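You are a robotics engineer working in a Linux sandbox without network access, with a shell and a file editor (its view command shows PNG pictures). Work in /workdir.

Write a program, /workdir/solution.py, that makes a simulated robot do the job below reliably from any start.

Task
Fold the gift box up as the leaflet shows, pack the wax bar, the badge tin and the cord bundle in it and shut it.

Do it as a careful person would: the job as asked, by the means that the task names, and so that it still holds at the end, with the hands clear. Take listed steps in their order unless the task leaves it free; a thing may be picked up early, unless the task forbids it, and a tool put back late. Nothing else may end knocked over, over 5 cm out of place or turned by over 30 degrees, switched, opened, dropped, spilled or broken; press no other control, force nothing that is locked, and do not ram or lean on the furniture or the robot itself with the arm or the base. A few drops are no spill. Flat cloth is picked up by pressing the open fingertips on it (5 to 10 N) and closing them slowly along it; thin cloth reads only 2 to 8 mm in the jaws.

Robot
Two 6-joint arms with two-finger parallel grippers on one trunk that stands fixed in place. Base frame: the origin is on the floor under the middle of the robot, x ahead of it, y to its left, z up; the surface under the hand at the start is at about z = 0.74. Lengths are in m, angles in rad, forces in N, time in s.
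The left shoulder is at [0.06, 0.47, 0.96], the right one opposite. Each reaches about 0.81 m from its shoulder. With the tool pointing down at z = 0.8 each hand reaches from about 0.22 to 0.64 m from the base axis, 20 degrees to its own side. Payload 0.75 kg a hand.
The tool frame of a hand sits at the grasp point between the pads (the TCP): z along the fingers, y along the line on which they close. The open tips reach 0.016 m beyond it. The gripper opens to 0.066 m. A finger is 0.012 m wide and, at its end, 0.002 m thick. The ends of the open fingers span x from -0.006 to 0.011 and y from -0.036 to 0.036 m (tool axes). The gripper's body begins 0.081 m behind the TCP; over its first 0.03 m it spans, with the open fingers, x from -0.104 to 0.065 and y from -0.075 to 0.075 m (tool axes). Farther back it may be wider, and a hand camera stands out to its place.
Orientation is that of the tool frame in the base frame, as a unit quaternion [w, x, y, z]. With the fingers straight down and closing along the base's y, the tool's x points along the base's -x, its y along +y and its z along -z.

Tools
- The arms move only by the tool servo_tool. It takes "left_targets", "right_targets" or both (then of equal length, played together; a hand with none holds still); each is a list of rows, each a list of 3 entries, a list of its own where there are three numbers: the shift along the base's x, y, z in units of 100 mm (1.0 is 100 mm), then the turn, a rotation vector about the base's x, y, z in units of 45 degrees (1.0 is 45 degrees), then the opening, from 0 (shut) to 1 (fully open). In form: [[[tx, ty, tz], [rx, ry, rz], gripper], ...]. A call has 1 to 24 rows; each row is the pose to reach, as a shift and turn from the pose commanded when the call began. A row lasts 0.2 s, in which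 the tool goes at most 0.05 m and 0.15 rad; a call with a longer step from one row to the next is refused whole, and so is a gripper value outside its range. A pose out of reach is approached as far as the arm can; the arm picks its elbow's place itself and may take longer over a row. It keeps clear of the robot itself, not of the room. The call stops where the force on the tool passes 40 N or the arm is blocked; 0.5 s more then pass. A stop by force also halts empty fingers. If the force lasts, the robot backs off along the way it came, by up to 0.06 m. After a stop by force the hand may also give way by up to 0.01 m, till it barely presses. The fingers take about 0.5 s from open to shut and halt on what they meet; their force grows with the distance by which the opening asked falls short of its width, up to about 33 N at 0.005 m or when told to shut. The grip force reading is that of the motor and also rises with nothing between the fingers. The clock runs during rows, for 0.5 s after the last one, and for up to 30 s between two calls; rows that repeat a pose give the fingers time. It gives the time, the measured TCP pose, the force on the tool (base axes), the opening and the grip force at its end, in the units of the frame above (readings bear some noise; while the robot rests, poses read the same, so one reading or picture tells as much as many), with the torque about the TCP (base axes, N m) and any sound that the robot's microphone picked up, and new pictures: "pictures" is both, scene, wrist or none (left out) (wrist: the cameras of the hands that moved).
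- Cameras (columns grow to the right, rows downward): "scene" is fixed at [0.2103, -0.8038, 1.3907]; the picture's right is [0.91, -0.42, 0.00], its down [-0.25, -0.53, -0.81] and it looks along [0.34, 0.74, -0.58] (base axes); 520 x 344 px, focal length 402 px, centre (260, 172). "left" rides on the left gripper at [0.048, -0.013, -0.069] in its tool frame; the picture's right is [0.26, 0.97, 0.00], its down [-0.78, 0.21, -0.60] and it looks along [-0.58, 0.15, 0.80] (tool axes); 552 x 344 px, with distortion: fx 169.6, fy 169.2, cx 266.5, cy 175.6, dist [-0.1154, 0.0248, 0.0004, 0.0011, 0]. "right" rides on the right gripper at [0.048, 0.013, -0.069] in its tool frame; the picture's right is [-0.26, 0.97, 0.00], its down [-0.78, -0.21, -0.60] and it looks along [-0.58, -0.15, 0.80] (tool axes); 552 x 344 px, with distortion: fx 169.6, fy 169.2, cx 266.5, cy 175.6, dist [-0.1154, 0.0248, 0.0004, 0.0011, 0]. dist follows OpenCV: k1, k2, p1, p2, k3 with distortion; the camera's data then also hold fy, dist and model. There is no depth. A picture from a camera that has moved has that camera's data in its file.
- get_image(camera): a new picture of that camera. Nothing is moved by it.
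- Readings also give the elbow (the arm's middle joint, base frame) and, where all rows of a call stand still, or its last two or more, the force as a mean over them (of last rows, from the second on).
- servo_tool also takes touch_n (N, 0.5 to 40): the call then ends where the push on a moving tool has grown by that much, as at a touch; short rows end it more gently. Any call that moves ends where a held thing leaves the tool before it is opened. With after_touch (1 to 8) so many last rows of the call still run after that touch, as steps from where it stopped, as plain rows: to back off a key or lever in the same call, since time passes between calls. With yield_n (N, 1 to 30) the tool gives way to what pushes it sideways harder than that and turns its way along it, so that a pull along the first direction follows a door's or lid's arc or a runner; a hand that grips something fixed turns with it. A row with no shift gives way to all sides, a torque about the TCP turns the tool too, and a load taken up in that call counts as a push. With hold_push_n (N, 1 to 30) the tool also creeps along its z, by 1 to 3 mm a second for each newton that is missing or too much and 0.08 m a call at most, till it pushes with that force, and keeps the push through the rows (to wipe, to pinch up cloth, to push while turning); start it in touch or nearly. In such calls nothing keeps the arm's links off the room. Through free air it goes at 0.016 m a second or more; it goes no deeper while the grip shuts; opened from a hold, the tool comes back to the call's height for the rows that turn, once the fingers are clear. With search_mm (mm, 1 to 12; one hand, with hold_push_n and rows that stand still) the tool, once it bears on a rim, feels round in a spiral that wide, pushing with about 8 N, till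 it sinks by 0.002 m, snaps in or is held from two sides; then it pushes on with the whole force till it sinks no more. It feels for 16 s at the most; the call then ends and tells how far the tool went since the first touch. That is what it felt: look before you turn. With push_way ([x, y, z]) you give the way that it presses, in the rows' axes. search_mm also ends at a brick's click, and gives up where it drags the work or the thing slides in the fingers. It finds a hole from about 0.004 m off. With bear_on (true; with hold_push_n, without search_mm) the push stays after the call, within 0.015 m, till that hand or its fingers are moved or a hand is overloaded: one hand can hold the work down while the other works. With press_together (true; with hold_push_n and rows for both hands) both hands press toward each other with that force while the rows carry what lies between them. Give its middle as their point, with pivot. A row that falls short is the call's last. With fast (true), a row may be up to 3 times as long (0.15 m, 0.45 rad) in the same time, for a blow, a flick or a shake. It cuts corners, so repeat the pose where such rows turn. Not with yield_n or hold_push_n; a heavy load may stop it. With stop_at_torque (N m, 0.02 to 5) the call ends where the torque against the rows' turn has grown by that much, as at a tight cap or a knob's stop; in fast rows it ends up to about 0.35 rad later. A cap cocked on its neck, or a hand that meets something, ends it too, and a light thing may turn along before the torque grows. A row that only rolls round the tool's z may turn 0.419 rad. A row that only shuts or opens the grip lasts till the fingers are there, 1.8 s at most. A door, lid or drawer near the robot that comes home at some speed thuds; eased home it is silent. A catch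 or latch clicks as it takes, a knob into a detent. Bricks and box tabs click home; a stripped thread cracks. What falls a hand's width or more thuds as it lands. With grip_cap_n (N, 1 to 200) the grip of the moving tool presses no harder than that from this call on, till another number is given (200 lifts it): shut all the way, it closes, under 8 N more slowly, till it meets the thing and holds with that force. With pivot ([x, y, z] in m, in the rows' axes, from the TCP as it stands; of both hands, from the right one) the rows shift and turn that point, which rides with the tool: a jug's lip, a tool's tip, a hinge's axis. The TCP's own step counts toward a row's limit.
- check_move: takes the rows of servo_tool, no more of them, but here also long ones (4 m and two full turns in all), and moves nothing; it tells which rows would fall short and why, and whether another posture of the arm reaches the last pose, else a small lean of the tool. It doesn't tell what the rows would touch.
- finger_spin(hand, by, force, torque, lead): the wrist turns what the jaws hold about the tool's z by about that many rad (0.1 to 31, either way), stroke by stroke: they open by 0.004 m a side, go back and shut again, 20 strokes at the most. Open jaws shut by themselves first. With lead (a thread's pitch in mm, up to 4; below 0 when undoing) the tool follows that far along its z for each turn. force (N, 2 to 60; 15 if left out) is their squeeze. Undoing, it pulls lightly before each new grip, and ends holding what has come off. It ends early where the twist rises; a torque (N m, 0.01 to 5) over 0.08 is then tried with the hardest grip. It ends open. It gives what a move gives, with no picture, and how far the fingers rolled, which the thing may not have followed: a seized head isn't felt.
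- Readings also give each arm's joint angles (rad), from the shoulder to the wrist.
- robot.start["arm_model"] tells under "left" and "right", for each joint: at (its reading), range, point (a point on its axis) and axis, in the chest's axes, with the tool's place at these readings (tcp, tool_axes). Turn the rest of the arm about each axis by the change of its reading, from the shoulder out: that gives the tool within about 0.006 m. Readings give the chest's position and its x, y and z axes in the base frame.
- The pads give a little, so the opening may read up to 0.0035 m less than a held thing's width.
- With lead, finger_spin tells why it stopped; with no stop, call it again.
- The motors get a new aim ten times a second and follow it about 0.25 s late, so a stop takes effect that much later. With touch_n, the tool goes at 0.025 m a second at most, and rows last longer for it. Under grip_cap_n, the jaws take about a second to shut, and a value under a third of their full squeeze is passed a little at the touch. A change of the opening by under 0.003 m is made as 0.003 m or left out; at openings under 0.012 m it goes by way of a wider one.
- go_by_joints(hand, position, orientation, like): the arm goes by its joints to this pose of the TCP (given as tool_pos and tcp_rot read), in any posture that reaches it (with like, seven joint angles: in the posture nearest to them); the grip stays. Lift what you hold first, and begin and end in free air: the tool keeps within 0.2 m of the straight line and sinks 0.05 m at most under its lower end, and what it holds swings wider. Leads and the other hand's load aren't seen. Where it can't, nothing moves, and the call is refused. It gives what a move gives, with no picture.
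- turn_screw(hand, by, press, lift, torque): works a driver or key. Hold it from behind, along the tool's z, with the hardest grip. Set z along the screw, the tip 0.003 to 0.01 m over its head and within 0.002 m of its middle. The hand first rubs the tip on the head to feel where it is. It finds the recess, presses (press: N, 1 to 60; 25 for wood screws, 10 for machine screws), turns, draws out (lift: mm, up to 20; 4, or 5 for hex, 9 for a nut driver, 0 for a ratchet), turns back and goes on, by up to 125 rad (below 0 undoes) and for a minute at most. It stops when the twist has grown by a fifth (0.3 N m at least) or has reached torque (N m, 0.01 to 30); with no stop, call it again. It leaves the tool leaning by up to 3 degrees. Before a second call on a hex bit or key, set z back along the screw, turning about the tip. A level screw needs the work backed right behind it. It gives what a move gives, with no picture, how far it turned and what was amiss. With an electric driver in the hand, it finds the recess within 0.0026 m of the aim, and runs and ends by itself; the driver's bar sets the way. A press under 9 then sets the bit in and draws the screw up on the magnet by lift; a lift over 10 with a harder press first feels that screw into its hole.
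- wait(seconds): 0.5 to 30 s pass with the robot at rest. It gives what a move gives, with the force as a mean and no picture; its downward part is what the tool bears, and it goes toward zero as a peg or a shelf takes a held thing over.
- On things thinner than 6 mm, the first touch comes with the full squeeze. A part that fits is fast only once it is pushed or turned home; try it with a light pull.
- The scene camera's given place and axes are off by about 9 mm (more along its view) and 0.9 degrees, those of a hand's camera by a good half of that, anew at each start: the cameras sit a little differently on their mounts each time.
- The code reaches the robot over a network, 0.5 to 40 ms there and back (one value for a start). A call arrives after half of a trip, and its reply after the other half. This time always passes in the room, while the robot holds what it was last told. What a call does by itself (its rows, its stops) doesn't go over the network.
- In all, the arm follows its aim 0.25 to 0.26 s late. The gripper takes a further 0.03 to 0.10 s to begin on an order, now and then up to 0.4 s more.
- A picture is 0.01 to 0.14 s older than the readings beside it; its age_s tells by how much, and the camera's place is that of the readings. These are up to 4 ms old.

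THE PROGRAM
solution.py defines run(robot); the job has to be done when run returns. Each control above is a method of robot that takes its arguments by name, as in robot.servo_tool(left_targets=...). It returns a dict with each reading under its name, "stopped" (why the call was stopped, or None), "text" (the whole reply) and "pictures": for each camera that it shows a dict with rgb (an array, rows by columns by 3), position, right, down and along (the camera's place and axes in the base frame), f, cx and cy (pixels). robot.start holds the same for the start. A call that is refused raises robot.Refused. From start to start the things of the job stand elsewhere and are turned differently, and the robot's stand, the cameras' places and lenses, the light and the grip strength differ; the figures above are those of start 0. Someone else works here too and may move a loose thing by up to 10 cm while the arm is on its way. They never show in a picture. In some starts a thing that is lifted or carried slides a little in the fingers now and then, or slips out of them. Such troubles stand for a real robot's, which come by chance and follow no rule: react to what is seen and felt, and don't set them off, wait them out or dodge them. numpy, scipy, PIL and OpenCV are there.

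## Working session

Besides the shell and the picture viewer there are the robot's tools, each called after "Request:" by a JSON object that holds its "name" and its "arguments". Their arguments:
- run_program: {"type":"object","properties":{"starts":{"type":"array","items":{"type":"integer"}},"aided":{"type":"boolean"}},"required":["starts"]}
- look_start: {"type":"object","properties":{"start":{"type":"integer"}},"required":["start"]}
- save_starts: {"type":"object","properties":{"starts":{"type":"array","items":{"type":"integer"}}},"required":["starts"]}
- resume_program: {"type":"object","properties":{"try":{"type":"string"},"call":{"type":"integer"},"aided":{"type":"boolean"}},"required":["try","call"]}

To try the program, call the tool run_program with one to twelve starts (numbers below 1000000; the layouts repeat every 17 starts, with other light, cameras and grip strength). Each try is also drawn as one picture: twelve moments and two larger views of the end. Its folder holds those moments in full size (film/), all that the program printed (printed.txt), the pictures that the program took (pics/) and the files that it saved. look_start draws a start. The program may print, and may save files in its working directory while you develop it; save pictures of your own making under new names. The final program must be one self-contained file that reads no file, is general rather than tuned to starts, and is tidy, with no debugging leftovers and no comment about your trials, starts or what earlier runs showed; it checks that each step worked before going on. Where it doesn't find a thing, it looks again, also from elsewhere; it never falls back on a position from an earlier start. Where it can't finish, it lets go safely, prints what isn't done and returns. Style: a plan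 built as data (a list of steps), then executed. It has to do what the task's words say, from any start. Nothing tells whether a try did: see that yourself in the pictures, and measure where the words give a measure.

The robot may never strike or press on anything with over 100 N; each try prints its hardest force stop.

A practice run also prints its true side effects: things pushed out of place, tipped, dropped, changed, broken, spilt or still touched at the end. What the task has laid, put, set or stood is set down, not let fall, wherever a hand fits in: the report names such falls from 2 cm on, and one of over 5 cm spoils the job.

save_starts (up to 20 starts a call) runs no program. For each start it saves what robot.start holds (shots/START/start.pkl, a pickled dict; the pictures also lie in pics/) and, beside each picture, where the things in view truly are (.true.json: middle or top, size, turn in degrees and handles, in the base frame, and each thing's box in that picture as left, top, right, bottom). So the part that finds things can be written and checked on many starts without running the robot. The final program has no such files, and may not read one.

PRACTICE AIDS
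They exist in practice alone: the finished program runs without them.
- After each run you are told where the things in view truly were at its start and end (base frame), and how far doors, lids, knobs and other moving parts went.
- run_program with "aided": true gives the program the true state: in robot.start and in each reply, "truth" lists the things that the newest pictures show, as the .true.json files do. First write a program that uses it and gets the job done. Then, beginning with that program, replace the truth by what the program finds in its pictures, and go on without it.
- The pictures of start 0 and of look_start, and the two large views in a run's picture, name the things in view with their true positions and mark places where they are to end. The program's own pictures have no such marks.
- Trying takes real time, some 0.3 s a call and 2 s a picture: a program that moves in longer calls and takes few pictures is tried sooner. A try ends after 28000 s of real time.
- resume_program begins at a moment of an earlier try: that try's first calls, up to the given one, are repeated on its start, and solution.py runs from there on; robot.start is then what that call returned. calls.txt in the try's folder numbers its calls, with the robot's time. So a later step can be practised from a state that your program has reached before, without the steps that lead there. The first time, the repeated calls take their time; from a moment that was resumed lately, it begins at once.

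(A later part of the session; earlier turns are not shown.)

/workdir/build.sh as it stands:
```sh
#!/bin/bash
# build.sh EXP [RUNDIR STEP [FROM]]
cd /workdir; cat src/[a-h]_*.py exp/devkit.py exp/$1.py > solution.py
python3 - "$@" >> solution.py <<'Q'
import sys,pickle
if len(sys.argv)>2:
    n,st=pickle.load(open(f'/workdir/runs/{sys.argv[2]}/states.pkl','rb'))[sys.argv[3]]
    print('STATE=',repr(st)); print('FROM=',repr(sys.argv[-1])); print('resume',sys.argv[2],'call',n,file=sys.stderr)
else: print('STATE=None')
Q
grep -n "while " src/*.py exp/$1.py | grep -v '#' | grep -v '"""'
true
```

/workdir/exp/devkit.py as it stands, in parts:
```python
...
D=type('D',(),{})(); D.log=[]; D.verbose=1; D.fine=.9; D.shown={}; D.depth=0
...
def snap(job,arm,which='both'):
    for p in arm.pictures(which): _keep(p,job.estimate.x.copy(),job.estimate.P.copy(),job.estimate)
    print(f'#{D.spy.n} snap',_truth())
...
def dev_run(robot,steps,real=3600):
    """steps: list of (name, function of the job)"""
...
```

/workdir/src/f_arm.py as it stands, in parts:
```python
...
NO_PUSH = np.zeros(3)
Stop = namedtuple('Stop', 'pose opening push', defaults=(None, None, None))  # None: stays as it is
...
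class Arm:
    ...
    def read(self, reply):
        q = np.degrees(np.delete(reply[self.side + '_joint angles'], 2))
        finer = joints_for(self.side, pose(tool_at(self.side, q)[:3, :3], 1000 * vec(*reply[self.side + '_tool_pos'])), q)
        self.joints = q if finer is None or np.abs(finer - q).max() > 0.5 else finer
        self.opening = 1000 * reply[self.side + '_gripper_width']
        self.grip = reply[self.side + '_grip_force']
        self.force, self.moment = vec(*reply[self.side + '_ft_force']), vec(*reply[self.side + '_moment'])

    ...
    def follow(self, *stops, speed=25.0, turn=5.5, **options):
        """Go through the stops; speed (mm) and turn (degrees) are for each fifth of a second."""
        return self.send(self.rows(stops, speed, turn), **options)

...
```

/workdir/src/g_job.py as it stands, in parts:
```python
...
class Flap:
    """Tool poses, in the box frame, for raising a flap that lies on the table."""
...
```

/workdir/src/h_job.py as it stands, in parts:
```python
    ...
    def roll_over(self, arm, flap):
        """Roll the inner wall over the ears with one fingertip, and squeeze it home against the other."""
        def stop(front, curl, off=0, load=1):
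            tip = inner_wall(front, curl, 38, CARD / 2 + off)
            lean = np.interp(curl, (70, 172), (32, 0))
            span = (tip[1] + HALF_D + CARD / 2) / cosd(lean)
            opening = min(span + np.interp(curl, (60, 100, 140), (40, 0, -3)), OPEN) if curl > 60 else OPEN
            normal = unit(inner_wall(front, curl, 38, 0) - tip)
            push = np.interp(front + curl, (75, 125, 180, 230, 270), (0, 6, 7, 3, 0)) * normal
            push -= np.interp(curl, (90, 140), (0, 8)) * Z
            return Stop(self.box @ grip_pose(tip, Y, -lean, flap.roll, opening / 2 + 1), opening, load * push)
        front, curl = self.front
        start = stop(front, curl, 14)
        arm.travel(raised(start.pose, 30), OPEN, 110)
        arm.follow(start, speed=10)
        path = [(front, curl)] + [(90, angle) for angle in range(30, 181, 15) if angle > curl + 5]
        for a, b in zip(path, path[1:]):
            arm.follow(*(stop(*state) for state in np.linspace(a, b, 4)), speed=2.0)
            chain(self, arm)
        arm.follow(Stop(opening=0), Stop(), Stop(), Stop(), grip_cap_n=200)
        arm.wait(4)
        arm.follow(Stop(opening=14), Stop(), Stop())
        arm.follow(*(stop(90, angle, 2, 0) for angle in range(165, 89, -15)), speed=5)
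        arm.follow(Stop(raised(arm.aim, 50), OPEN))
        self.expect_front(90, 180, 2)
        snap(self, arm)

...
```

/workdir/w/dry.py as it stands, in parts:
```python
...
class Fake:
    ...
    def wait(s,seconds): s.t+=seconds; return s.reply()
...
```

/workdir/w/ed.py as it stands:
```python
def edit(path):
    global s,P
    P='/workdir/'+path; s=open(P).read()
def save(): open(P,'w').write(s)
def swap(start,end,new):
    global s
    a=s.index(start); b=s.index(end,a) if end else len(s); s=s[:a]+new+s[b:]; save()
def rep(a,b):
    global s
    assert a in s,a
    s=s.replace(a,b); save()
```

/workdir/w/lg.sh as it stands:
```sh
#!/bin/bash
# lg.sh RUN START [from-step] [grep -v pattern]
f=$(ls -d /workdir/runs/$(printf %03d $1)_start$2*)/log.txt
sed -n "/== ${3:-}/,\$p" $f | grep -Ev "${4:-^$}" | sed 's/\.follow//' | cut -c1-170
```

```bash
cd /workdir; for s in 7 3; do w/lg.sh 33 $s side1 'pry|feel|travel' | grep -E 'squash|==|look.*e[+-]=' | sed -n '1,/== clear/p' | awk '/squash/{n++; if(n%6!=2&&n%6!=5)next} {print}' | cut -c1-150; w/lg.sh 33 $s raise 'travel|look' | cut -c1-150; done
```

```text
== side1 at call 3
#47 110s squash r [27 -2 22] L2 e[0.3 -2.3 4.6] F[2 -2 12] w29.8/2 | 472,-302,158 s+=145 be+=-19 fe+=-18
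#52 119s squash r [26 -2 20] L1 e[-0.7 -2.2 2.9] F[3 -0 16] w29.3/2 | 472,-302,158 
#57 look r 108/3/1 moved[ 3.7 -3.6 -0.8] err[-2.3 -1.9  0.1] s+=87(89) fe+=-14(-15) be+=-20(-15)
#62 look r 55/-0/0 moved[1.  1.2 0.1] err[-2.4 -2.6 -0.8] be+=-20(-15)
#67 156s squash r [34 -2 16] L2 e[-0.6 -2.0 3.8] F[0 -2 13] w29.0/2 | 487,-306,158 s+=148 be+=-28 fe+=-27
#72 166s squash r [33 -2 15] L1 e[-1.5 -1.8 2.9] F[3 -2 19] w29.3/2 | 487,-306,158 
#77 look r 109/6/1 moved[ 3.6  0.1 -0.7] err[-1.6 -2.4 -0.5] s+=89(90) fe+=-18(-19)
== side2 at call 77
#84 look s 264/13/1 moved[1.5 1.6 0.2] err[-1.4 -1.6 -0.8] be+=-19(-19)
#124 272s squash r [-30 1 21] L2 e[-3.9 0.7 3.1] F[-1 2 17] w28.8/2 | 315,-313,167 s-=145 be-=-19 fe-=-19
#129 282s squash r [-28 1 18] L2 e[-2.1 0.8 0.8] F[-6 -1 17] w29.0/3 | 315,-313,166 be-=-35 fe-=-34
#134 look r 71/18/9 moved[-8.3 -2.7  1.5] err[ 0.9 -1.4 -0.1] s+=87(76) fe+=-19(-14) be+=-19(-13) s-=90(90)
== clear at call 134
== side1 at call 3
#56 120s squash r [24 0 23] L2 e[-1.1 0.3 4.8] F[1 0 13] w30.3/3 | 469,-256,-169 s+=147 be+=-23 fe+=-23
#61 129s squash r [23 0 21] L1 e[-2.0 0.1 3.3] F[4 2 17] w30.0/2 | 469,-256,-169 s+=150 be+=-32 fe+=-31
#66 look r 111/5/1 moved[ 6.5  1.  -1.4] err[-9.5 -0.5 -0.2] fe+=-18(-19)
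== side2 at call 66
#73 look s 163/15/17 moved[ 0.4  0.3 -0. ] err[-10.5  -1.9  -0. ] s+=88(89) be+=4(-20)
#73 look r 118/6/0 moved[ 0.   1.2 -0. ] err[-10.4  -0.7  -0. ] be+=4(-20)
#75 look r 83/14/0 moved[ 0.1  0.5 -0. ] err[-10.4  -0.2  -0. ] be+=4(-20)
#77 look r 76/2/0 moved[0.4 0.4 0. ] err[-10.    0.2  -0. ] be+=4(-20)
#94 look r 82/16/3 moved[-8.8  0.8  0.4] err[-8.8  0.  -0.6] be+=3(-20) s-=-2(0)
#96 look r 78/1/1 moved[ 0.4  0.5 -0. ] err[-8.5  0.5 -0.6] be+=3(-20)
#119 look r 79/16/4 moved[-11.    0.1  -0.7] err[-7.5  0.6 -0.3] be+=3(-20) s-=17(18)
#121 look r 73/1/0 moved[-0.   0.3  0.1] err[-7.5  0.9 -0.2] be+=3(-20)
#146 look r 82/17/4 moved[-4.1  0.7 -0.5] err[-6.5  2.6  0.2] be+=3(-20) s-=30(32)
#153 look r 64/2/3 moved[-4.4 -0.9  0.8] err[-6.5  0.2  0.1] be+=3(-20) s-=83(82)
#158 308s squash r [-32 3 17] L2 e[-1.2 2.8 1.1] F[0 4 18] w30.0/2 | 298,-315,166 be+=-9 s-=142 be-=-12 fe-=-12
#163 317s squash r [-32 3 16] L2 e[-0.8 2.7 0.5] F[-2 2 17] w30.3/2 | 298,-315,166 s-=144
#168 look r 61/36/13 REJECTED moved[0. 0. 0.] err[ 2.8  3.8 -3.9] s+=89(81) be+=3(-8) fe-=-20(-7) be-=-20(-7)
#169 look s 132/22/26 moved[ -9.2 -10.2   4.6] err[-6.4 -6.4  0.6] s+=76(81) be+=4(-8) s-=91(86) fe-=-22(-7) be-=-6(-7)
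#169 look r 95/29/17 REJECTED moved[0. 0. 0.] err[-6.4 -6.4  0.6] s+=76(81) be+=4(-8) s-=91(86) fe-=-22(-7)
#169 look s 132/23/37 moved[17.1 41.   4.7] err[ -8.1 -11.3   0.7] s+=76(81) be+=4(-8) s-=91(86) fe-=-22(-7) be-=-6(-7)
#169 look r 96/27/19 moved[4.6 3.5 0. ] err[-3.5 -7.7  0.8] s+=74(81) be+=4(-8) s-=94(86) fe-=-4(-7)
#169 look s 132/23/36 moved[17.1 41.  -1.3] err[ -8.1 -11.3   0.8] s+=76(81) be+=4(-8) s-=91(86) fe-=-22(-7) be-=-6(-7)
#169 look r 96/27/19 moved[4.6 3.5 0. ] err[-3.5 -7.8  0.8] s+=74(81) be+=4(-8) s-=94(86) fe-=-4(-7)
#169 look s 132/22/43 moved[30.3 41.  10.6] err[ -8.9 -11.3   0.7] s+=76(81) be+=4(-8) s-=91(86) fe-=-22(-7) be-=-6(-7)
#169 look r 96/27/20 moved[5.2 3.6 0. ] err[-3.7 -7.7  0.7] s+=74(81) be+=4(-8) s-=93(86) fe-=-4(-7)
#174 look s 104/29/1 moved[ 3.7  2.1 -0.6] err[-6.2 -8.1  0.4] s+=75(81) be+=4(-14) s-=93(86) fe-=-4(-7)
#174 look r 107/26/14 moved[ 3.3 -0.8  0.1] err[-2.8 -8.9  0.5] s+=74(81) be+=4(-14) s-=96(86) fe-=-2(-7) be-=-7(-7)
#176 look r 82/19/26 moved[-3.3  2.2 -0.2] err[-6.2 -6.7  0.2] s+=76(81) be+=4(-14) s-=95(86) fe-=-3(-7)
#183 look r 62/27/15 REJECTED moved[0. 0. 0.] err[-9.9 -5.2  0.2] s+=76(81) be+=4(-14) s-=87(90) fe-=-3(-7)
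#188 367s squash r [-36 2 14] L2 e[-0.9 2.4 2.9] F[3 4 22] w29.1/1 | 337,-307,164 s-=146 be-=-20 fe-=-20
#193 376s squash r [-35 2 13] L2 e[0.4 2.4 1.6] F[-3 -1 25] w29.4/2 | 337,-307,164 fe-=-31
#198 look r 89/13/2 moved[-4.5  0.6  1. ] err[-9.  -2.9  0.2] be+=4(-14) s-=90(90) fe-=-17(-18)
== clear at call 198
== raise at call 353
#357 729s hold_down r [1 216 10] L0 e[0.5 1.2 0.6] F[-1 -2 2] w66.0/0 | 349,-4,-180 
#358 731s hold_down.press r [2 217 2] L0 e[1.6 2.0 -0.5] F[2 2 21] w65.7/0 | 349,-4,-180 
#361 736s raise_front l [0 -184 65] L45 e[0.3 -2.0 -1.9] F[-1 1 1] w43.8/0 | 349,-4,-180 
#362 738s raise_front l [1 -160 19] L45 e[0.8 -0.9 -0.4] F[3 -2 3] w43.8/0 | 349,-4,-180 
#363 740s raise_front l [2 -159 30] L45 e[2.3 2.3 2.8] F[-4 5 -0] w2.1/30 | 348,-3,-180 tilt2 z2 back=1 front=4 rim=7 inner=30
#364 743s raise_front l [2 -149 54] L25 e[2.0 -2.8 -2.2] F[1 -1 -3] w1.8/30 | 348,-3,-180 tilt5 z8 back=4 front=10 rim=11 inner=39 lid=1
#365 747s raise_front l [2 -112 79] L4 e[1.7 -5.5 -5.3] F[6 -8 1] w1.8/30 | 348,-3,-180 tilt1 z2 fe+=86 back=1 front=53 rim=8 inner=31 lid=0 fe-=86
#366 750s raise_front l [1 -68 83] L27 e[1.0 -2.2 -4.5] F[8 -11 2] w1.8/30 | 348,-3,-180 fe+=90 back=0 front=90 rim=4 inner=23 s-=87 fe-=90
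#367 760s wait l [1 -67 83] L27 e[0.9 -1.8 -4.4] F[5 -9 2] w1.8/30 | 348,-3,-180 
#368 762s raise_front l [1 -123 80] L16 e[1.3 -0.4 -0.3] F[-4 6 -2] w1.8/30 | 349,-3,-180 tilt2 z4 fe+=85 back=1 front=52 rim=1 inner=19 fe-=85
#369 764s raise_front l [-1 -125 131] L17 e[-1.3 -1.5 1.1] F[-1 -0 -4] w39.9/0 | 349,-3,-180 back=-0
== roll at call 370
#372 768s roll_over l [-2 -175 57] L32 e[-1.7 -1.7 -2.2] F[-1 0 1] w66.0/0 | 349,-3,-180 
#374 778s roll_over l [-0 -97 68] L31 e[-0.4 -6.6 -7.1] F[4 -7 2] w65.7/0 | 349,-3,-180 fe+=90 front=90 rim=5 inner=25 fe-=90
   inner r 27 off 1.5  outer r 49 off 43.1  front 90 curl 30
#375 780s roll_over l [-0 -89 62] L31 e[-0.2 -7.1 -6.6] F[4 -6 3] w65.7/0 | 349,-3,-180 rim=11 inner=36
   inner r 27 off 0.3  outer r 43 off 34.6  front 90 curl 47
#376 782s roll_over l [0 -83 54] L31 e[0.0 -7.8 -6.3] F[3 -6 6] w66.0/0 | 349,-3,-180 rim=19 inner=46
   inner r 28 off -0.4  outer r 36 off 28.1  front 90 curl 65
#377 784s roll_over l [-0 -78 45] L30 e[-0.4 -7.8 -6.7] F[3 -6 4] w65.7/0 | 349,-3,-180 rim=35 inner=48
   inner r 28 off -1.0  outer r 27 off 24.0  front 90 curl 83
#378 786s roll_over l [0 -71 40] L25 e[0.0 -5.0 -5.8] F[3 -5 4] w59.4/0 | 349,-3,-180 rim=48 inner=51 fe-=91
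   inner r 32 off -0.8  outer r 26 off 15.5  front 90 curl 99
#379 788s roll_over l [1 -65 35] L20 e[0.5 -3.5 -4.6] F[2 -4 3] w45.9/0 | 349,-3,-180 s+=88 front=90 rim=60 inner=53
   inner r 35 off -0.9  outer r 25 off 3.6  front 90 curl 113
#380 790s roll_over l [2 -64 28] L16 e[2.4 -1.3 -4.3] F[3 -5 4] w42.9/0 | 349,-3,-180 rim=71
   inner r 38 off -0.8  outer r 20 off 1.5  front 90 curl 124
#381 792s roll_over l [2 -68 20] L11 e[2.2 -2.9 -5.8] F[4 -7 5] w32.7/2 | 349,-3,-180 s+=89 front=88 rim=85 inner=59 s-=89 fe-=90
   inner r 39 off -0.5  outer r 15 off 0.3  front 88 curl 144
#382 794s roll_over l [2 -71 15] L7 e[2.0 -2.4 -5.3] F[3 -6 4] w25.5/1 | 349,-3,-180 rim=90 inner=66
   inner r 40 off -0.5  outer r 12 off 0.2  front 89 curl 156
#383 796s roll_over l [2 -73 15] L2 e[2.0 0.2 -2.1] F[5 -6 7] w20.7/18 | 349,-3,-180 inner=71
   inner r 40 off -1.0  outer r 13 off -0.4  front 89 curl 162
#384 797s roll_over l [2 -74 14] L1 e[2.0 3.7 -0.2] F[-1 3 6] w18.3/23 | 349,-3,-180 rim=83 inner=84
   inner r 41 off -0.9  outer r 13 off -0.2  front 89 curl 166
#385 798s roll_over l [2 -74 14] L1 e[2.0 3.5 -0.2] F[-3 4 6] w18.0/22 | 349,-3,-180 inner=85
#386 803s wait l [2 -79 14] L0 e[1.9 -0.9 -0.7] F[1 -1 7] w8.4/26 | 349,-3,-180 front=90 rim=70 inner=110
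#387 805s roll_over l [2 -77 15] L0 e[1.6 0.8 0.1] F[0 2 -1] w14.7/1 | 349,-3,-180 inner=103
#388 808s roll_over l [-1 -67 47] L26 e[-1.0 -0.8 -0.5] F[-4 4 -4] w59.4/0 | 349,-3,-180 tilt3 z6 fe+=88 back=2 front=63 rim=50 inner=60 lid=1 fe-=88
#389 809s roll_over l [-1 -68 97] L26 e[-0.8 -1.8 -1.0] F[-1 -0 -4] w65.7/0 | 349,-4,-180 tilt11 z20 back=5 front=58 lid=6
#390 snap | 349,-4,-180 tilt11 z20 
#391 811s lift_off r [-2 215 83] L0 e[-1.8 -0.3 -0.3] F[1 -1 -3] w66.0/0 | 347,-7,-180 fe+=87 back=0 front=52 lid=-0 fe-=87
END call 392 real 762s s+=89 be+=83 fe+=87 back=0 front=52 rim=50 inner=60 w+=0 s-=89 lid=-0 be-=84 flap=0 w-=0 fe-=87
```

```bash
cd /workdir; w/lg.sh 33 7 side2 'pry|feel|spot|drag_item|pick|set_down' | sed -n '/#11[89]/,$p' | grep -v "wait\|left\| l \[" | cut -c1-150 | tail -22; python3 - <<'E'
exec(open('w/ed.py').read())
edit('src/h_job.py')
rep('''        arm.follow(Stop(opening=0), Stop(), Stop(), Stop(), grip_cap_n=200)
        arm.wait(4)
''','''        latch(self, arm)
''')
E
cat > exp/f4.py <<'E'
def latch(j,arm):
    arm.follow(Stop(opening=0), Stop(), Stop(), Stop(), grip_cap_n=200); arm.wait(1)
    arm.follow(Stop(push=-25*Z),Stop(),Stop()); arm.wait(2)
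    for cap in (18,14,11,8,6):
        arm.follow(Stop(),Stop(),Stop(),grip_cap_n=cap); arm.wait(1)
    snap(j,arm)
    arm.follow(Stop(push=NO_PUSH),Stop(),grip_cap_n=200)
def s_roll(j): j.roll_over(j.left,Flap('inner',j.roll))
STEPS=[('roll',s_roll)]
def run(robot): D.fine=.4; dev_run(robot,STEPS,3000)
E
./build.sh f4 033_start3 roll; timeout 280 python3 w/dry.py 3 | tail -2 | cut -c1-110
```

```text
#125 273s squash r [-29 1 20] L2 e[-3.3 0.8 2.6] F[-2 2 19] w29.0/3 | 315,-313,167 s-=146 be-=-21 fe-=-21
#127 277s squash r [-29 1 19] L2 e[-2.8 0.8 1.3] F[-4 0 17] w28.8/2 | 315,-313,167 
#129 282s squash r [-28 1 18] L2 e[-2.1 0.8 0.8] F[-6 -1 17] w29.0/3 | 315,-313,166 be-=-35 fe-=-34
#131 289s squash r [-66 -1 40] L0 e[0.6 -0.6 -0.2] F[4 2 2] w31.2/0 | 301,-310,167 s+=76 be+=-13 s-=90 be-=-21 fe-=-21
#132 290s bend r [-65 1 91] L0 e[1.6 0.6 0.8] F[-1 0 -4] w40.3/0 | 301,-310,167 
#133 291s look_at_flap.travel r [-83 -0 81] L0 e[1.9 -0.0 0.9] F[4 2 2] w66.0/0 | 301,-310,167 
#134 look r 71/18/9 moved[-8.3 -2.7  1.5] err[ 0.9 -1.4 -0.1] s+=87(76) fe+=-19(-14) be+=-19(-13) s-=90(90)
== clear at call 134
#135 294s park.travel r [-94 -2 151] L0 e[-1.2 0.4 1.1] F[-0 -1 -3] w66.0/0 | 301,-310,167 
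#136 298s park.travel r [-42 60 171] L0 e[1.2 -0.3 0.8] F[-4 -3 -0] w66.0/0 | 301,-310,167 
#156 335s sight.travel r [-158 -301 87] L16 e[0.5 -2.4 1.7] F[6 9 1] w66.0/0 | 302,-310,167 
#162 346s park.travel r [-9 -351 145] L9 e[-1.2 0.1 -5.0] F[-0 -1 -2] w0.0/24 | 302,-310,167 
#163 349s park.travel r [-41 61 171] L0 e[2.1 0.1 0.3] F[-4 -3 -1] w65.5/0 | 302,-310,167 be+=-14
#183 388s sight.travel r [-264 -242 88] L23 e[2.0 -1.0 2.7] F[8 8 1] w65.5/0 | 302,-310,167 
#190 401s park.travel r [-9 -352 142] L9 e[-0.5 0.7 -8.4] F[-0 -1 -3] w0.0/24 | 302,-310,167 
#191 405s park.travel r [-45 59 170] L0 e[-1.9 -1.0 -0.1] F[-4 -3 -0] w66.0/0 | 302,-310,167 
== middle at call 201
#204 433s carry_box.travel r [78 -1 80] L0 e[1.6 -0.5 -0.9] F[0 -1 3] w49.9/0 | 302,-310,167 
#205 look r 104/11/30 moved[-2.8  0.3 -0.2] err[-3.  -1.1 -0.3] s+=78(76) fe+=-19(-14) be+=-19(-14) be-=-25(-21)
#206 435s carry_box HALT r [76 2 55] L0 e[0.0 0.0 0.0] F[-1 -0 2] w49.9/0 | 302,-310,167  right hand out of reach, approached as far as the arm can: r
FAILED Trouble('the right arm halted: out of reach') [('<lambda>', 1573), ('bring_box', 1083), ('carry_box', 1066), ('follow', 774), ('send', 1486), (
END call 206 real 388s s+=76 back=-0 be+=-14 front=0 fe+=-14 s-=90 rim=-0 be-=-21 inner=-0 fe-=-21 lid=0 w+=0 w-=0
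END call 404 real 0s s+=90 be+=83 fe+=85 back=-0 front=51 rim=1 inner=19 w+=0 s-=87 lid=0 be-=84 flap=0 w-=0 f
close: {}resume 033_start3 call 370
```

Request:
{"name": "resume_program", "arguments": {"try": "033_start3", "call": 370, "aided": true}}

```text
start 3: the program ran to its end; ended at 826 s after 34 calls; force stops 0; side effects: gift box lid is still touched; picture: runs/034_start3/film.png
truly, at the start (base frame, m): gift box middle [0.429, -0.108, 0.741], turned -167.0 degrees; wax bar middle [0.587, 0.271, 0.749], turned 76.0 degrees; gift box inside top [0.43, -0.11, 0.743], turned -167.0 degrees; badge tin middle [0.638, 0.165, 0.749], turned 11.0 degrees; cord bundle middle [0.559, 0.081, 0.749], turned -19.0 degrees; gift box right side middle [0.33, -0.13, 0.741], turned to -0.0 degrees (shut 90.0, open 0.0); gift box right back ear middle [0.353, -0.234, 0.741], turned to 0.0 degrees (shut 90.0, open 0.0); gift box right front ear middle [0.306, -0.025, 0.741], turned to -0.0 degrees (shut 90.0, open 0.0); gift box back wall middle [0.453, -0.213, 0.741], turned to -0.0 degrees (shut 90.0, open 0.0); gift box front wall middle [0.406, -0.003, 0.741], turned to -0.0 degrees (shut 90.0, open 0.0); gift box wall top middle [0.399, 0.025, 0.741], turned to -0.0 degrees (shut 90.0, open 0.0); gift box inner wall middle [0.393, 0.053, 0.741], turned to 0.0 degrees (shut 90.0, open 0.0); gift box right lid wing middle [0.386, -0.335, 0.741], turned to 0.0 degrees (shut 90.0, open 0.0); gift box left side middle [0.529, -0.086, 0.741], turned to -0.0 degrees (shut 90.0, open 0.0); gift box lid middle [0.475, -0.312, 0.741], turned to 0.0 degrees (shut 90.0, open 0.0); gift box left back ear middle [0.552, -0.19, 0.741], turned to 0.0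 degrees (shut 90.0, open 0.0)
truly, at the end (base frame, m): gift box middle [0.349, -0.003, 0.742], turned -180.0 degrees; wax bar middle [0.445, 0.323, 0.749], turned 90.0 degrees; gift box inside top [0.349, -0.004, 0.743], turned -180.0 degrees; badge tin middle [0.52, 0.219, 0.749], turned -34.0 degrees; cord bundle middle [0.543, 0.33, 0.749], turned 86.0 degrees; gift box lid middle [0.349, -0.212, 0.741], turned to 0.0 degrees (shut 90.0, open 0.0); gift box wall top middle [0.349, 0.076, 0.793], turned to 79.8 degrees (shut 90.0, open 0.0); gift box inner wall middle [0.349, 0.072, 0.769], turned to 99.2 degrees (shut 90.0, open 0.0); gift box front wall middle [0.349, 0.079, 0.767], turned to 89.5 degrees (shut 90.0, open 0.0); gift box right lid wing middle [0.257, -0.215, 0.742], turned to 0.1 degrees (shut 90.0, open 0.0); gift box lid flap middle [0.349, -0.309, 0.741], turned to 0.0 degrees (shut 90.0, open 0.0); gift box left lid wing middle [0.441, -0.215, 0.742], turned to 0.2 degrees (shut 90.0, open 0.0); gift box back wall middle [0.349, -0.11, 0.741], turned to -0.0 degrees (shut 90.0, open 0.0); gift box left side middle [0.425, -0.003, 0.767], turned to 89.4 degrees (shut 90.0, open 0.0); gift box right side middle [0.272, -0.003, 0.767], turned to 89.4 degrees (shut 90.0, open 0.0); gift box right back ear middle [0.3, -0.084, 0.767], turned to 83.4 degrees (shut 90.0, open 0.0)
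truly, parts that move: gift box right side turns from 90 (shut) to 0 (open) degrees: -0 at the start, -0 to 152.1 on the way, 89.4 at the end; gift box right back ear turns from 90 (shut) to 0 (open) degrees: 0 at the start, -42.3 to 142.8 on the way, 83.4 at the end; gift box right front ear turns from 90 (shut) to 0 (open) degrees: -0 at the start, -41.9 to 143.2 on the way, 89.6 at the end; gift box back wall turns from 90 (shut) to 0 (open) degrees: -0 at the start, -1.1 to 3.7 on the way, -0 at the end; gift box front wall turns from 90 (shut) to 0 (open) degrees: -0 at the start, -1.2 to 90.5 on the way, 89.5 at the end; gift box wall top turns from 90 (shut) to 0 (open) degrees: -0 at the start, -0.2 to 92.5 on the way, 79.8 at the end; gift box inner wall turns from 90 (shut) to 0 (open) degrees: 0 at the start, 0 to 106.4 on the way, 99.2 at the end; gift box right lid wing turns from 90 (shut) to 0 (open) degrees: 0 at the start, 0 to 0.1 on the way, 0.1 at the end
#404 snap | 349,-3,-180 
END call 404 real 69s s+=89 be+=83 fe+=90 back=-0 front=90 rim=80 inner=99 w+=0 s-=89 lid=0 be-=84 flap=0 w-=0 fe-=90
```

```bash
cd /workdir; w/lg.sh 34 3 roll 'inner r' | sed -n '/#382/,$p' | cut -c1-170; tail -n 30 runs/034_start3/calls.txt | cut -c1-200 | head -8
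```

```text
#382 794s roll_over l [3 -71 15] L7 e[2.6 -2.5 -5.5] F[5 -6 4] w25.2/2 | 349,-3,-180 s+=89.3 front=88.7 rim=92.2 inner=64.8 s-=89.3
#383 796s roll_over l [2 -72 14] L3 e[2.5 0.6 -2.4] F[3 -5 6] w21.3/23 | 349,-3,-180 inner=68.8
#384 797s roll_over l [3 -73 15] L1 e[2.6 4.4 -0.0] F[-2 4 5] w19.5/25 | 349,-3,-180 rim=86.4 inner=77.7
#385 798s latch l [3 -73 15] L1 e[2.6 4.3 -0.0] F[-2 3 5] w19.2/24 | 349,-3,-180 rim=85.3 inner=79.3
#386 800s wait l [3 -74 15] L1 e[2.6 4.0 -0.0] F[-3 4 6] w18.6/23 | 349,-3,-180 rim=83.8 inner=81.6
#387 802s latch l [2 -78 13] L0 e[2.3 -0.8 -1.5] F[-2 2 16] w8.4/30 | 349,-3,-180 front=89.8 rim=73.9 inner=106.4
#388 804s wait l [2 -78 13] L0 e[2.3 -0.8 -1.6] F[-1 -0 15] w8.1/30 | 349,-3,-180 
#389 805s latch l [2 -78 13] L0 e[2.3 -0.8 -1.6] F[-0 1 16] w8.4/19 | 349,-3,-180 rim=74.8 inner=105.5
#390 807s wait l [2 -79 13] L0 e[2.3 -0.9 -1.8] F[-1 1 15] w8.4/19 | 349,-3,-180 rim=75.9 inner=104.4
#391 808s latch l [2 -79 13] L0 e[2.3 -0.9 -1.9] F[-1 2 16] w8.7/15 | 349,-3,-180 rim=77.0 inner=103.3
#392 810s wait l [3 -79 13] L0 e[2.6 -1.0 -1.9] F[-1 1 15] w8.7/16 | 349,-3,-180 rim=78.6 inner=101.8
#393 811s latch l [2 -79 12] L0 e[2.5 -0.9 -2.1] F[-1 2 16] w8.7/13 | 349,-3,-180 rim=80.2 inner=100.2 heard: click, click
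#394 812s wait l [2 -79 12] L0 e[2.5 -0.9 -2.1] F[-0 1 16] w8.7/12 | 349,-3,-180 
#395 813s latch l [3 -79 10] L0 e[2.8 -1.1 -4.7] F[-2 4 11] w9.0/8 | 349,-3,-180 
#396 815s wait l [3 -79 9] L0 e[2.9 -1.1 -5.1] F[-2 3 11] w9.0/8 | 349,-3,-180 
#397 816s latch l [3 -79 9] L0 e[2.9 -1.1 -5.2] F[-2 4 10] w9.0/8 | 349,-3,-180 
#398 817s wait l [3 -79 9] L0 e[2.8 -1.1 -5.2] F[-3 3 10] w9.0/8 | 349,-3,-180 
#399 snap | 349,-3,-180 
#400 820s latch l [3 -79 9] L0 e[2.8 -1.0 -5.1] F[-0 1 -2] w8.4/30 | 349,-3,-180 
#401 821s roll_over l [4 -79 10] L1 e[3.9 -1.8 -4.5] F[3 -2 -2] w14.4/0 | 349,-3,-180 rim=79.8 inner=99.2
#402 824s roll_over l [-1 -66 48] L26 e[-0.9 0.1 0.9] F[-4 5 -3] w59.4/0 | 349,-3,-180 
#403 825s roll_over l [0 -67 98] L26 e[0.4 -0.8 0.6] F[0 -0 -3] w66.0/0 | 349,-3,-180 
#404 snap | 349,-3,-180 
END call 404 real 69s s+=89 be+=83 fe+=90 back=-0 front=90 rim=80 inner=99 w+=0 s-=89 lid=0 be-=84 flap=0 w-=0 fe-=90
375 780.1 s servo_tool
376 782.0 s servo_tool
377 784.0 s servo_tool
378 785.9 s servo_tool
379 787.8 s servo_tool
380 789.7 s servo_tool
381 792.2 s servo_tool
382 794.1 s servo_tool
```

```bash
cd /workdir && ls && wc -l src/*.py exp/*.py w/*.py && cat build.sh && cat src/a_geom.py src/b_box.py
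```

```text
build.sh
exp
old
pics
runs
shots
solution.py
src
start0
w
    81 src/a_geom.py
   115 src/b_box.py
   124 src/c_cam.py
    65 src/d_kin.py
   196 src/e_track.py
    65 src/e_zitems.py
   184 src/f_arm.py
   368 src/g_job.py
   249 src/h_job.py
   116 exp/devkit.py
    16 exp/e1.py
    38 exp/e10.py
    31 exp/e2.py
    21 exp/e3.py
    32 exp/e4.py
    41 exp/e5.py
    32 exp/e6.py
    30 exp/e7.py
    19 exp/e8.py
    13 exp/e9.py
    17 exp/f1.py
    15 exp/f2.py
    28 exp/f3.py
    10 exp/f4.py
     5 exp/guard.py
    59 exp/lib0.py
   135 exp/lib1.py
     1 exp/poses10.py
    19 w/cam.py
    49 w/dev.py
    44 w/dry.py
     4 w/dryhooks.py
    11 w/ed.py
    18 w/f1.py
    50 w/f2.py
    21 w/fake0.py
    14 w/gen10.py
    17 w/geo.py
    18 w/mont.py
    12 w/r1.py
    40 w/r2.py
    11 w/refit.py
     8 w/show.py
    16 w/t1.py
    21 w/t10.py
    17 w/t11.py
    24 w/t12.py
    24 w/t13.py
    33 w/t14.py
    26 w/t15.py
    15 w/t16.py
    13 w/t17.py
    11 w/t2.py
    21 w/t20.py
    13 w/t21.py
    12 w/t22.py
    15 w/t23.py
    16 w/t3.py
    16 w/t30.py
     8 w/t4.py
    34 w/t5.py
    28 w/t6.py
     7 w/t7.py
     7 w/t8.py
    12 w/t9.py
  2831 total
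#!/bin/bash
# build.sh EXP [RUNDIR STEP [FROM]]
cd /workdir; cat src/[a-h]_*.py exp/devkit.py exp/$1.py > solution.py
python3 - "$@" >> solution.py <<'Q'
import sys,pickle
if len(sys.argv)>2:
    n,st=pickle.load(open(f'/workdir/runs/{sys.argv[2]}/states.pkl','rb'))[sys.argv[3]]
    print('STATE=',repr(st)); print('FROM=',repr(sys.argv[-1])); print('resume',sys.argv[2],'call',n,file=sys.stderr)
else: print('STATE=None')
Q
grep -n "while " src/*.py exp/$1.py | grep -v '#' | grep -v '"""'
true
import re
from collections import namedtuple

import cv2
import numpy as np
from scipy.linalg import block_diag
from scipy.ndimage import map_coordinates
from scipy.spatial.transform import Rotation

# ---------------------------------------------------------------- geometry
# Lengths are in mm and angles in degrees; poses are 4 x 4 matrices.

TABLE_Z = 740.0
X, Y, Z = np.eye(3)


def vec(*values):
    return np.array(values, float)


def unit(v):
    return v / np.maximum(np.linalg.norm(v, axis=-1, keepdims=True), 1e-9)


def rot(axis, angle=None):
    """Rotation by an angle about an axis, or by a rotation vector."""
    v = np.asarray(axis, float)
    if angle is not None:
        v = unit(v) * angle
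    return cv2.Rodrigues(np.radians(v))[0]


def rotvec(R):
    return Rotation.from_matrix(R[:3, :3]).as_rotvec(degrees=True)


def pose(R=None, p=None):
    T = np.eye(4)
    if R is not None:
        T[:3, :3] = R
    if p is not None:
        T[:3, 3] = p
    return T


def inv(T):
    return pose(T[:3, :3].T, -T[:3, :3].T @ T[:3, 3])


def apply(T, points):
    return np.asarray(points, float) @ T[:3, :3].T + T[:3, 3]


def turn_about(point, axis, angle):
    R = rot(axis, angle)
    return pose(R, point - R @ point)


def flat_pose(x, y, yaw, z=TABLE_Z):
    return pose(rot(Z, yaw), (x, y, z))


def yaw_of(T):
    return np.degrees(np.arctan2(T[1, 0], T[0, 0]))


def wrap(angle, period=360.0):
    return (angle + period / 2) % period - period / 2


def blend(A, B, t, point):
    """A pose between two others, with this point of their own frame on a straight line."""
    R = rot(t * rotvec(B[:3, :3] @ A[:3, :3].T)) @ A[:3, :3]
    return pose(R, (1 - t) * apply(A, point) + t * apply(B, point) - R @ point)


def orthonormal(R):
    u, _, vt = np.linalg.svd(R)
    return u @ vt


# ---------------------------------------------------------------- the box
# Box frame: origin on the table under the middle of the floor, y toward the lid.

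CARD = 3.0
HALF_W, HALF_D, WALL = 76.5, 81.5, 51.0
EAR_Y, TOP_Y, INNER_Y, LID_Y, FLAP_Y, WING_X = 78.2, 132.6, 139.3, 132.4, 285.0, 72.0


def band(x0, y0, x1, y1):
    return [(-x0, y0), (x0, y0), (x1, y1), (-x1, y1)]


def make_panels():
    """name: (parent, point on the crease, way from the crease into the panel, outline)."""
    panels = {
        'floor': (None, None, None, band(HALF_W, -HALF_D, HALF_W, HALF_D)),
        'front': ('floor', (0, -HALF_D), (0, -1), band(HALF_W, -HALF_D, HALF_W, -TOP_Y)),
        'rim': ('front', (0, -TOP_Y), (0, -1), band(73.5, -TOP_Y, 73.5, -INNER_Y)),
        'inner': ('rim', (0, -INNER_Y), (0, -1), band(73.0, -INNER_Y, 70.5, -187.5)),
        'back': ('floor', (0, HALF_D), (0, 1), band(HALF_W, HALF_D, HALF_W, LID_Y)),
        'lid': ('back', (0, LID_Y), (0, 1), band(WING_X, LID_Y, WING_X, FLAP_Y)),
        'flap': ('lid', (0, FLAP_Y), (0, 1), band(67.0, FLAP_Y, 55.5, 328.0)),
    }
    wing = [(WING_X, 138), (82, 141), (92, 148), (104, 163), (115, 186), (115, 262), (WING_X, 279)]
    for s, tag in ((1, '+'), (-1, '-')):
        def mirror(outline, sy=1):
            return [(s * x, sy * y) for x, y in outline]
        side = [(HALF_W, -EAR_Y), (127.5, -EAR_Y), (127.5, EAR_Y), (HALF_W, EAR_Y)]
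        panels['side' + tag] = ('floor', (s * HALF_W, 0), (s, 0), mirror(side))
        for sy, name, end in ((-1, 'front ear', 138.0), (1, 'back ear', 136.0)):
            ear = [(79.5, EAR_Y), (125.5, EAR_Y), (125.5, end - 20), (116.5, end), (79.5, end)]
            panels[name + tag] = ('side' + tag, (s * 102.5, sy * EAR_Y), (0, sy), mirror(ear, sy))
        panels['wing' + tag] = ('lid', (s * WING_X, 209), (s, 0), mirror(wing))
        tab = [(25, -187.5), (58, -187.5), (56, -190.5), (27, -190.5)]
        panels['tab' + tag] = ('inner', (s * 41.5, -187.5), (0, -1), mirror(tab))
    return panels


class Panel:
    """A convex piece of the flat blank and the crease that it hangs on."""

    def __init__(self, parent, point, way, outline):
        self.parent = parent
        corners = np.array(outline, float)
        ahead = np.roll(corners, -1, 0)
        if np.sum(corners[:, 0] * ahead[:, 1] - corners[:, 1] * ahead[:, 0]) < 0:
            corners = corners[::-1]
        self.corners = corners
        self.edges = np.roll(corners, -1, 0) - corners
        self.normals = unit(self.edges[:, ::-1] * (1, -1))
        self.offsets = np.sum(self.normals * corners, 1)
        if parent:
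            self.point = vec(*point, CARD / 2)
            self.way = vec(*way, 0)
            self.axis = np.cross(self.way, Z)

    def outside(self, xy):
        """How far flat points lie outside the outline (negative inside)."""
        return np.max(xy @ self.normals.T - self.offsets, -1)


PANELS = {name: Panel(*data) for name, data in make_panels().items()}


def panel_poses(angles):
    """For each panel, the move from its place in the flat blank to its folded place."""
    poses = {}
    for name, panel in PANELS.items():
        if panel.parent is None:
            poses[name] = np.eye(4)
        elif angles.get(name):
            poses[name] = poses[panel.parent] @ turn_about(panel.point, panel.axis, angles[name])
        else:
            poses[name] = poses[panel.parent]
    return poses


def hangs_on(name, crease):
    return name is not None and (name == crease or hangs_on(PANELS[name].parent, crease))


def edge_points(step=5.0):
    """Points along the cuts and creases of the flat blank: panel index, place, outward normal, is a crease."""
    rows = []
    for i, (name, panel) in enumerate(PANELS.items()):
        children = [p for p in PANELS.values() if p.parent == name]
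        for corner, edge, normal in zip(panel.corners, panel.edges, panel.normals):
            count = int(np.linalg.norm(edge) / step)
            for t in (np.arange(count) + 0.5) / max(count, 1):
                point = corner + t * edge
                beyond = point + 0.5 * normal
                if panel.parent is None or PANELS[panel.parent].outside(beyond) > 0:
                    creased = any(child.outside(beyond) <= 0 for child in children)
                    rows.append((i, (*point, CARD / 2), (*normal, 0), creased))
    return [np.array(column) for column in zip(*rows)]


CREASES = [name for name in PANELS if name != 'floor' and not name.startswith('tab')]
EDGE_PANEL, EDGE_POINT, EDGE_NORMAL, EDGE_CREASED = edge_points()
EDGE_MOVES = np.array([[hangs_on(name, crease) for crease in CREASES] for name in PANELS])[EDGE_PANEL]


def first_hit(poses, eye, points):
    """Share of the way from the eye to each point at which the ray first meets card."""
    nearest = np.full(len(points), np.inf)
    for name, panel in PANELS.items():
        back = inv(poses[name])
        start = apply(back, eye)
        ray = apply(back, points) - start
        t = (CARD / 2 - start[2]) / np.where(abs(ray[:, 2]) < 1e-6, 1e-6, ray[:, 2])
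        hit = (t > 0) & (panel.outside(start[:2] + t[:, None] * ray[:, :2]) < 0)
        nearest = np.where(hit, np.minimum(nearest, t), nearest)
    return nearest
```

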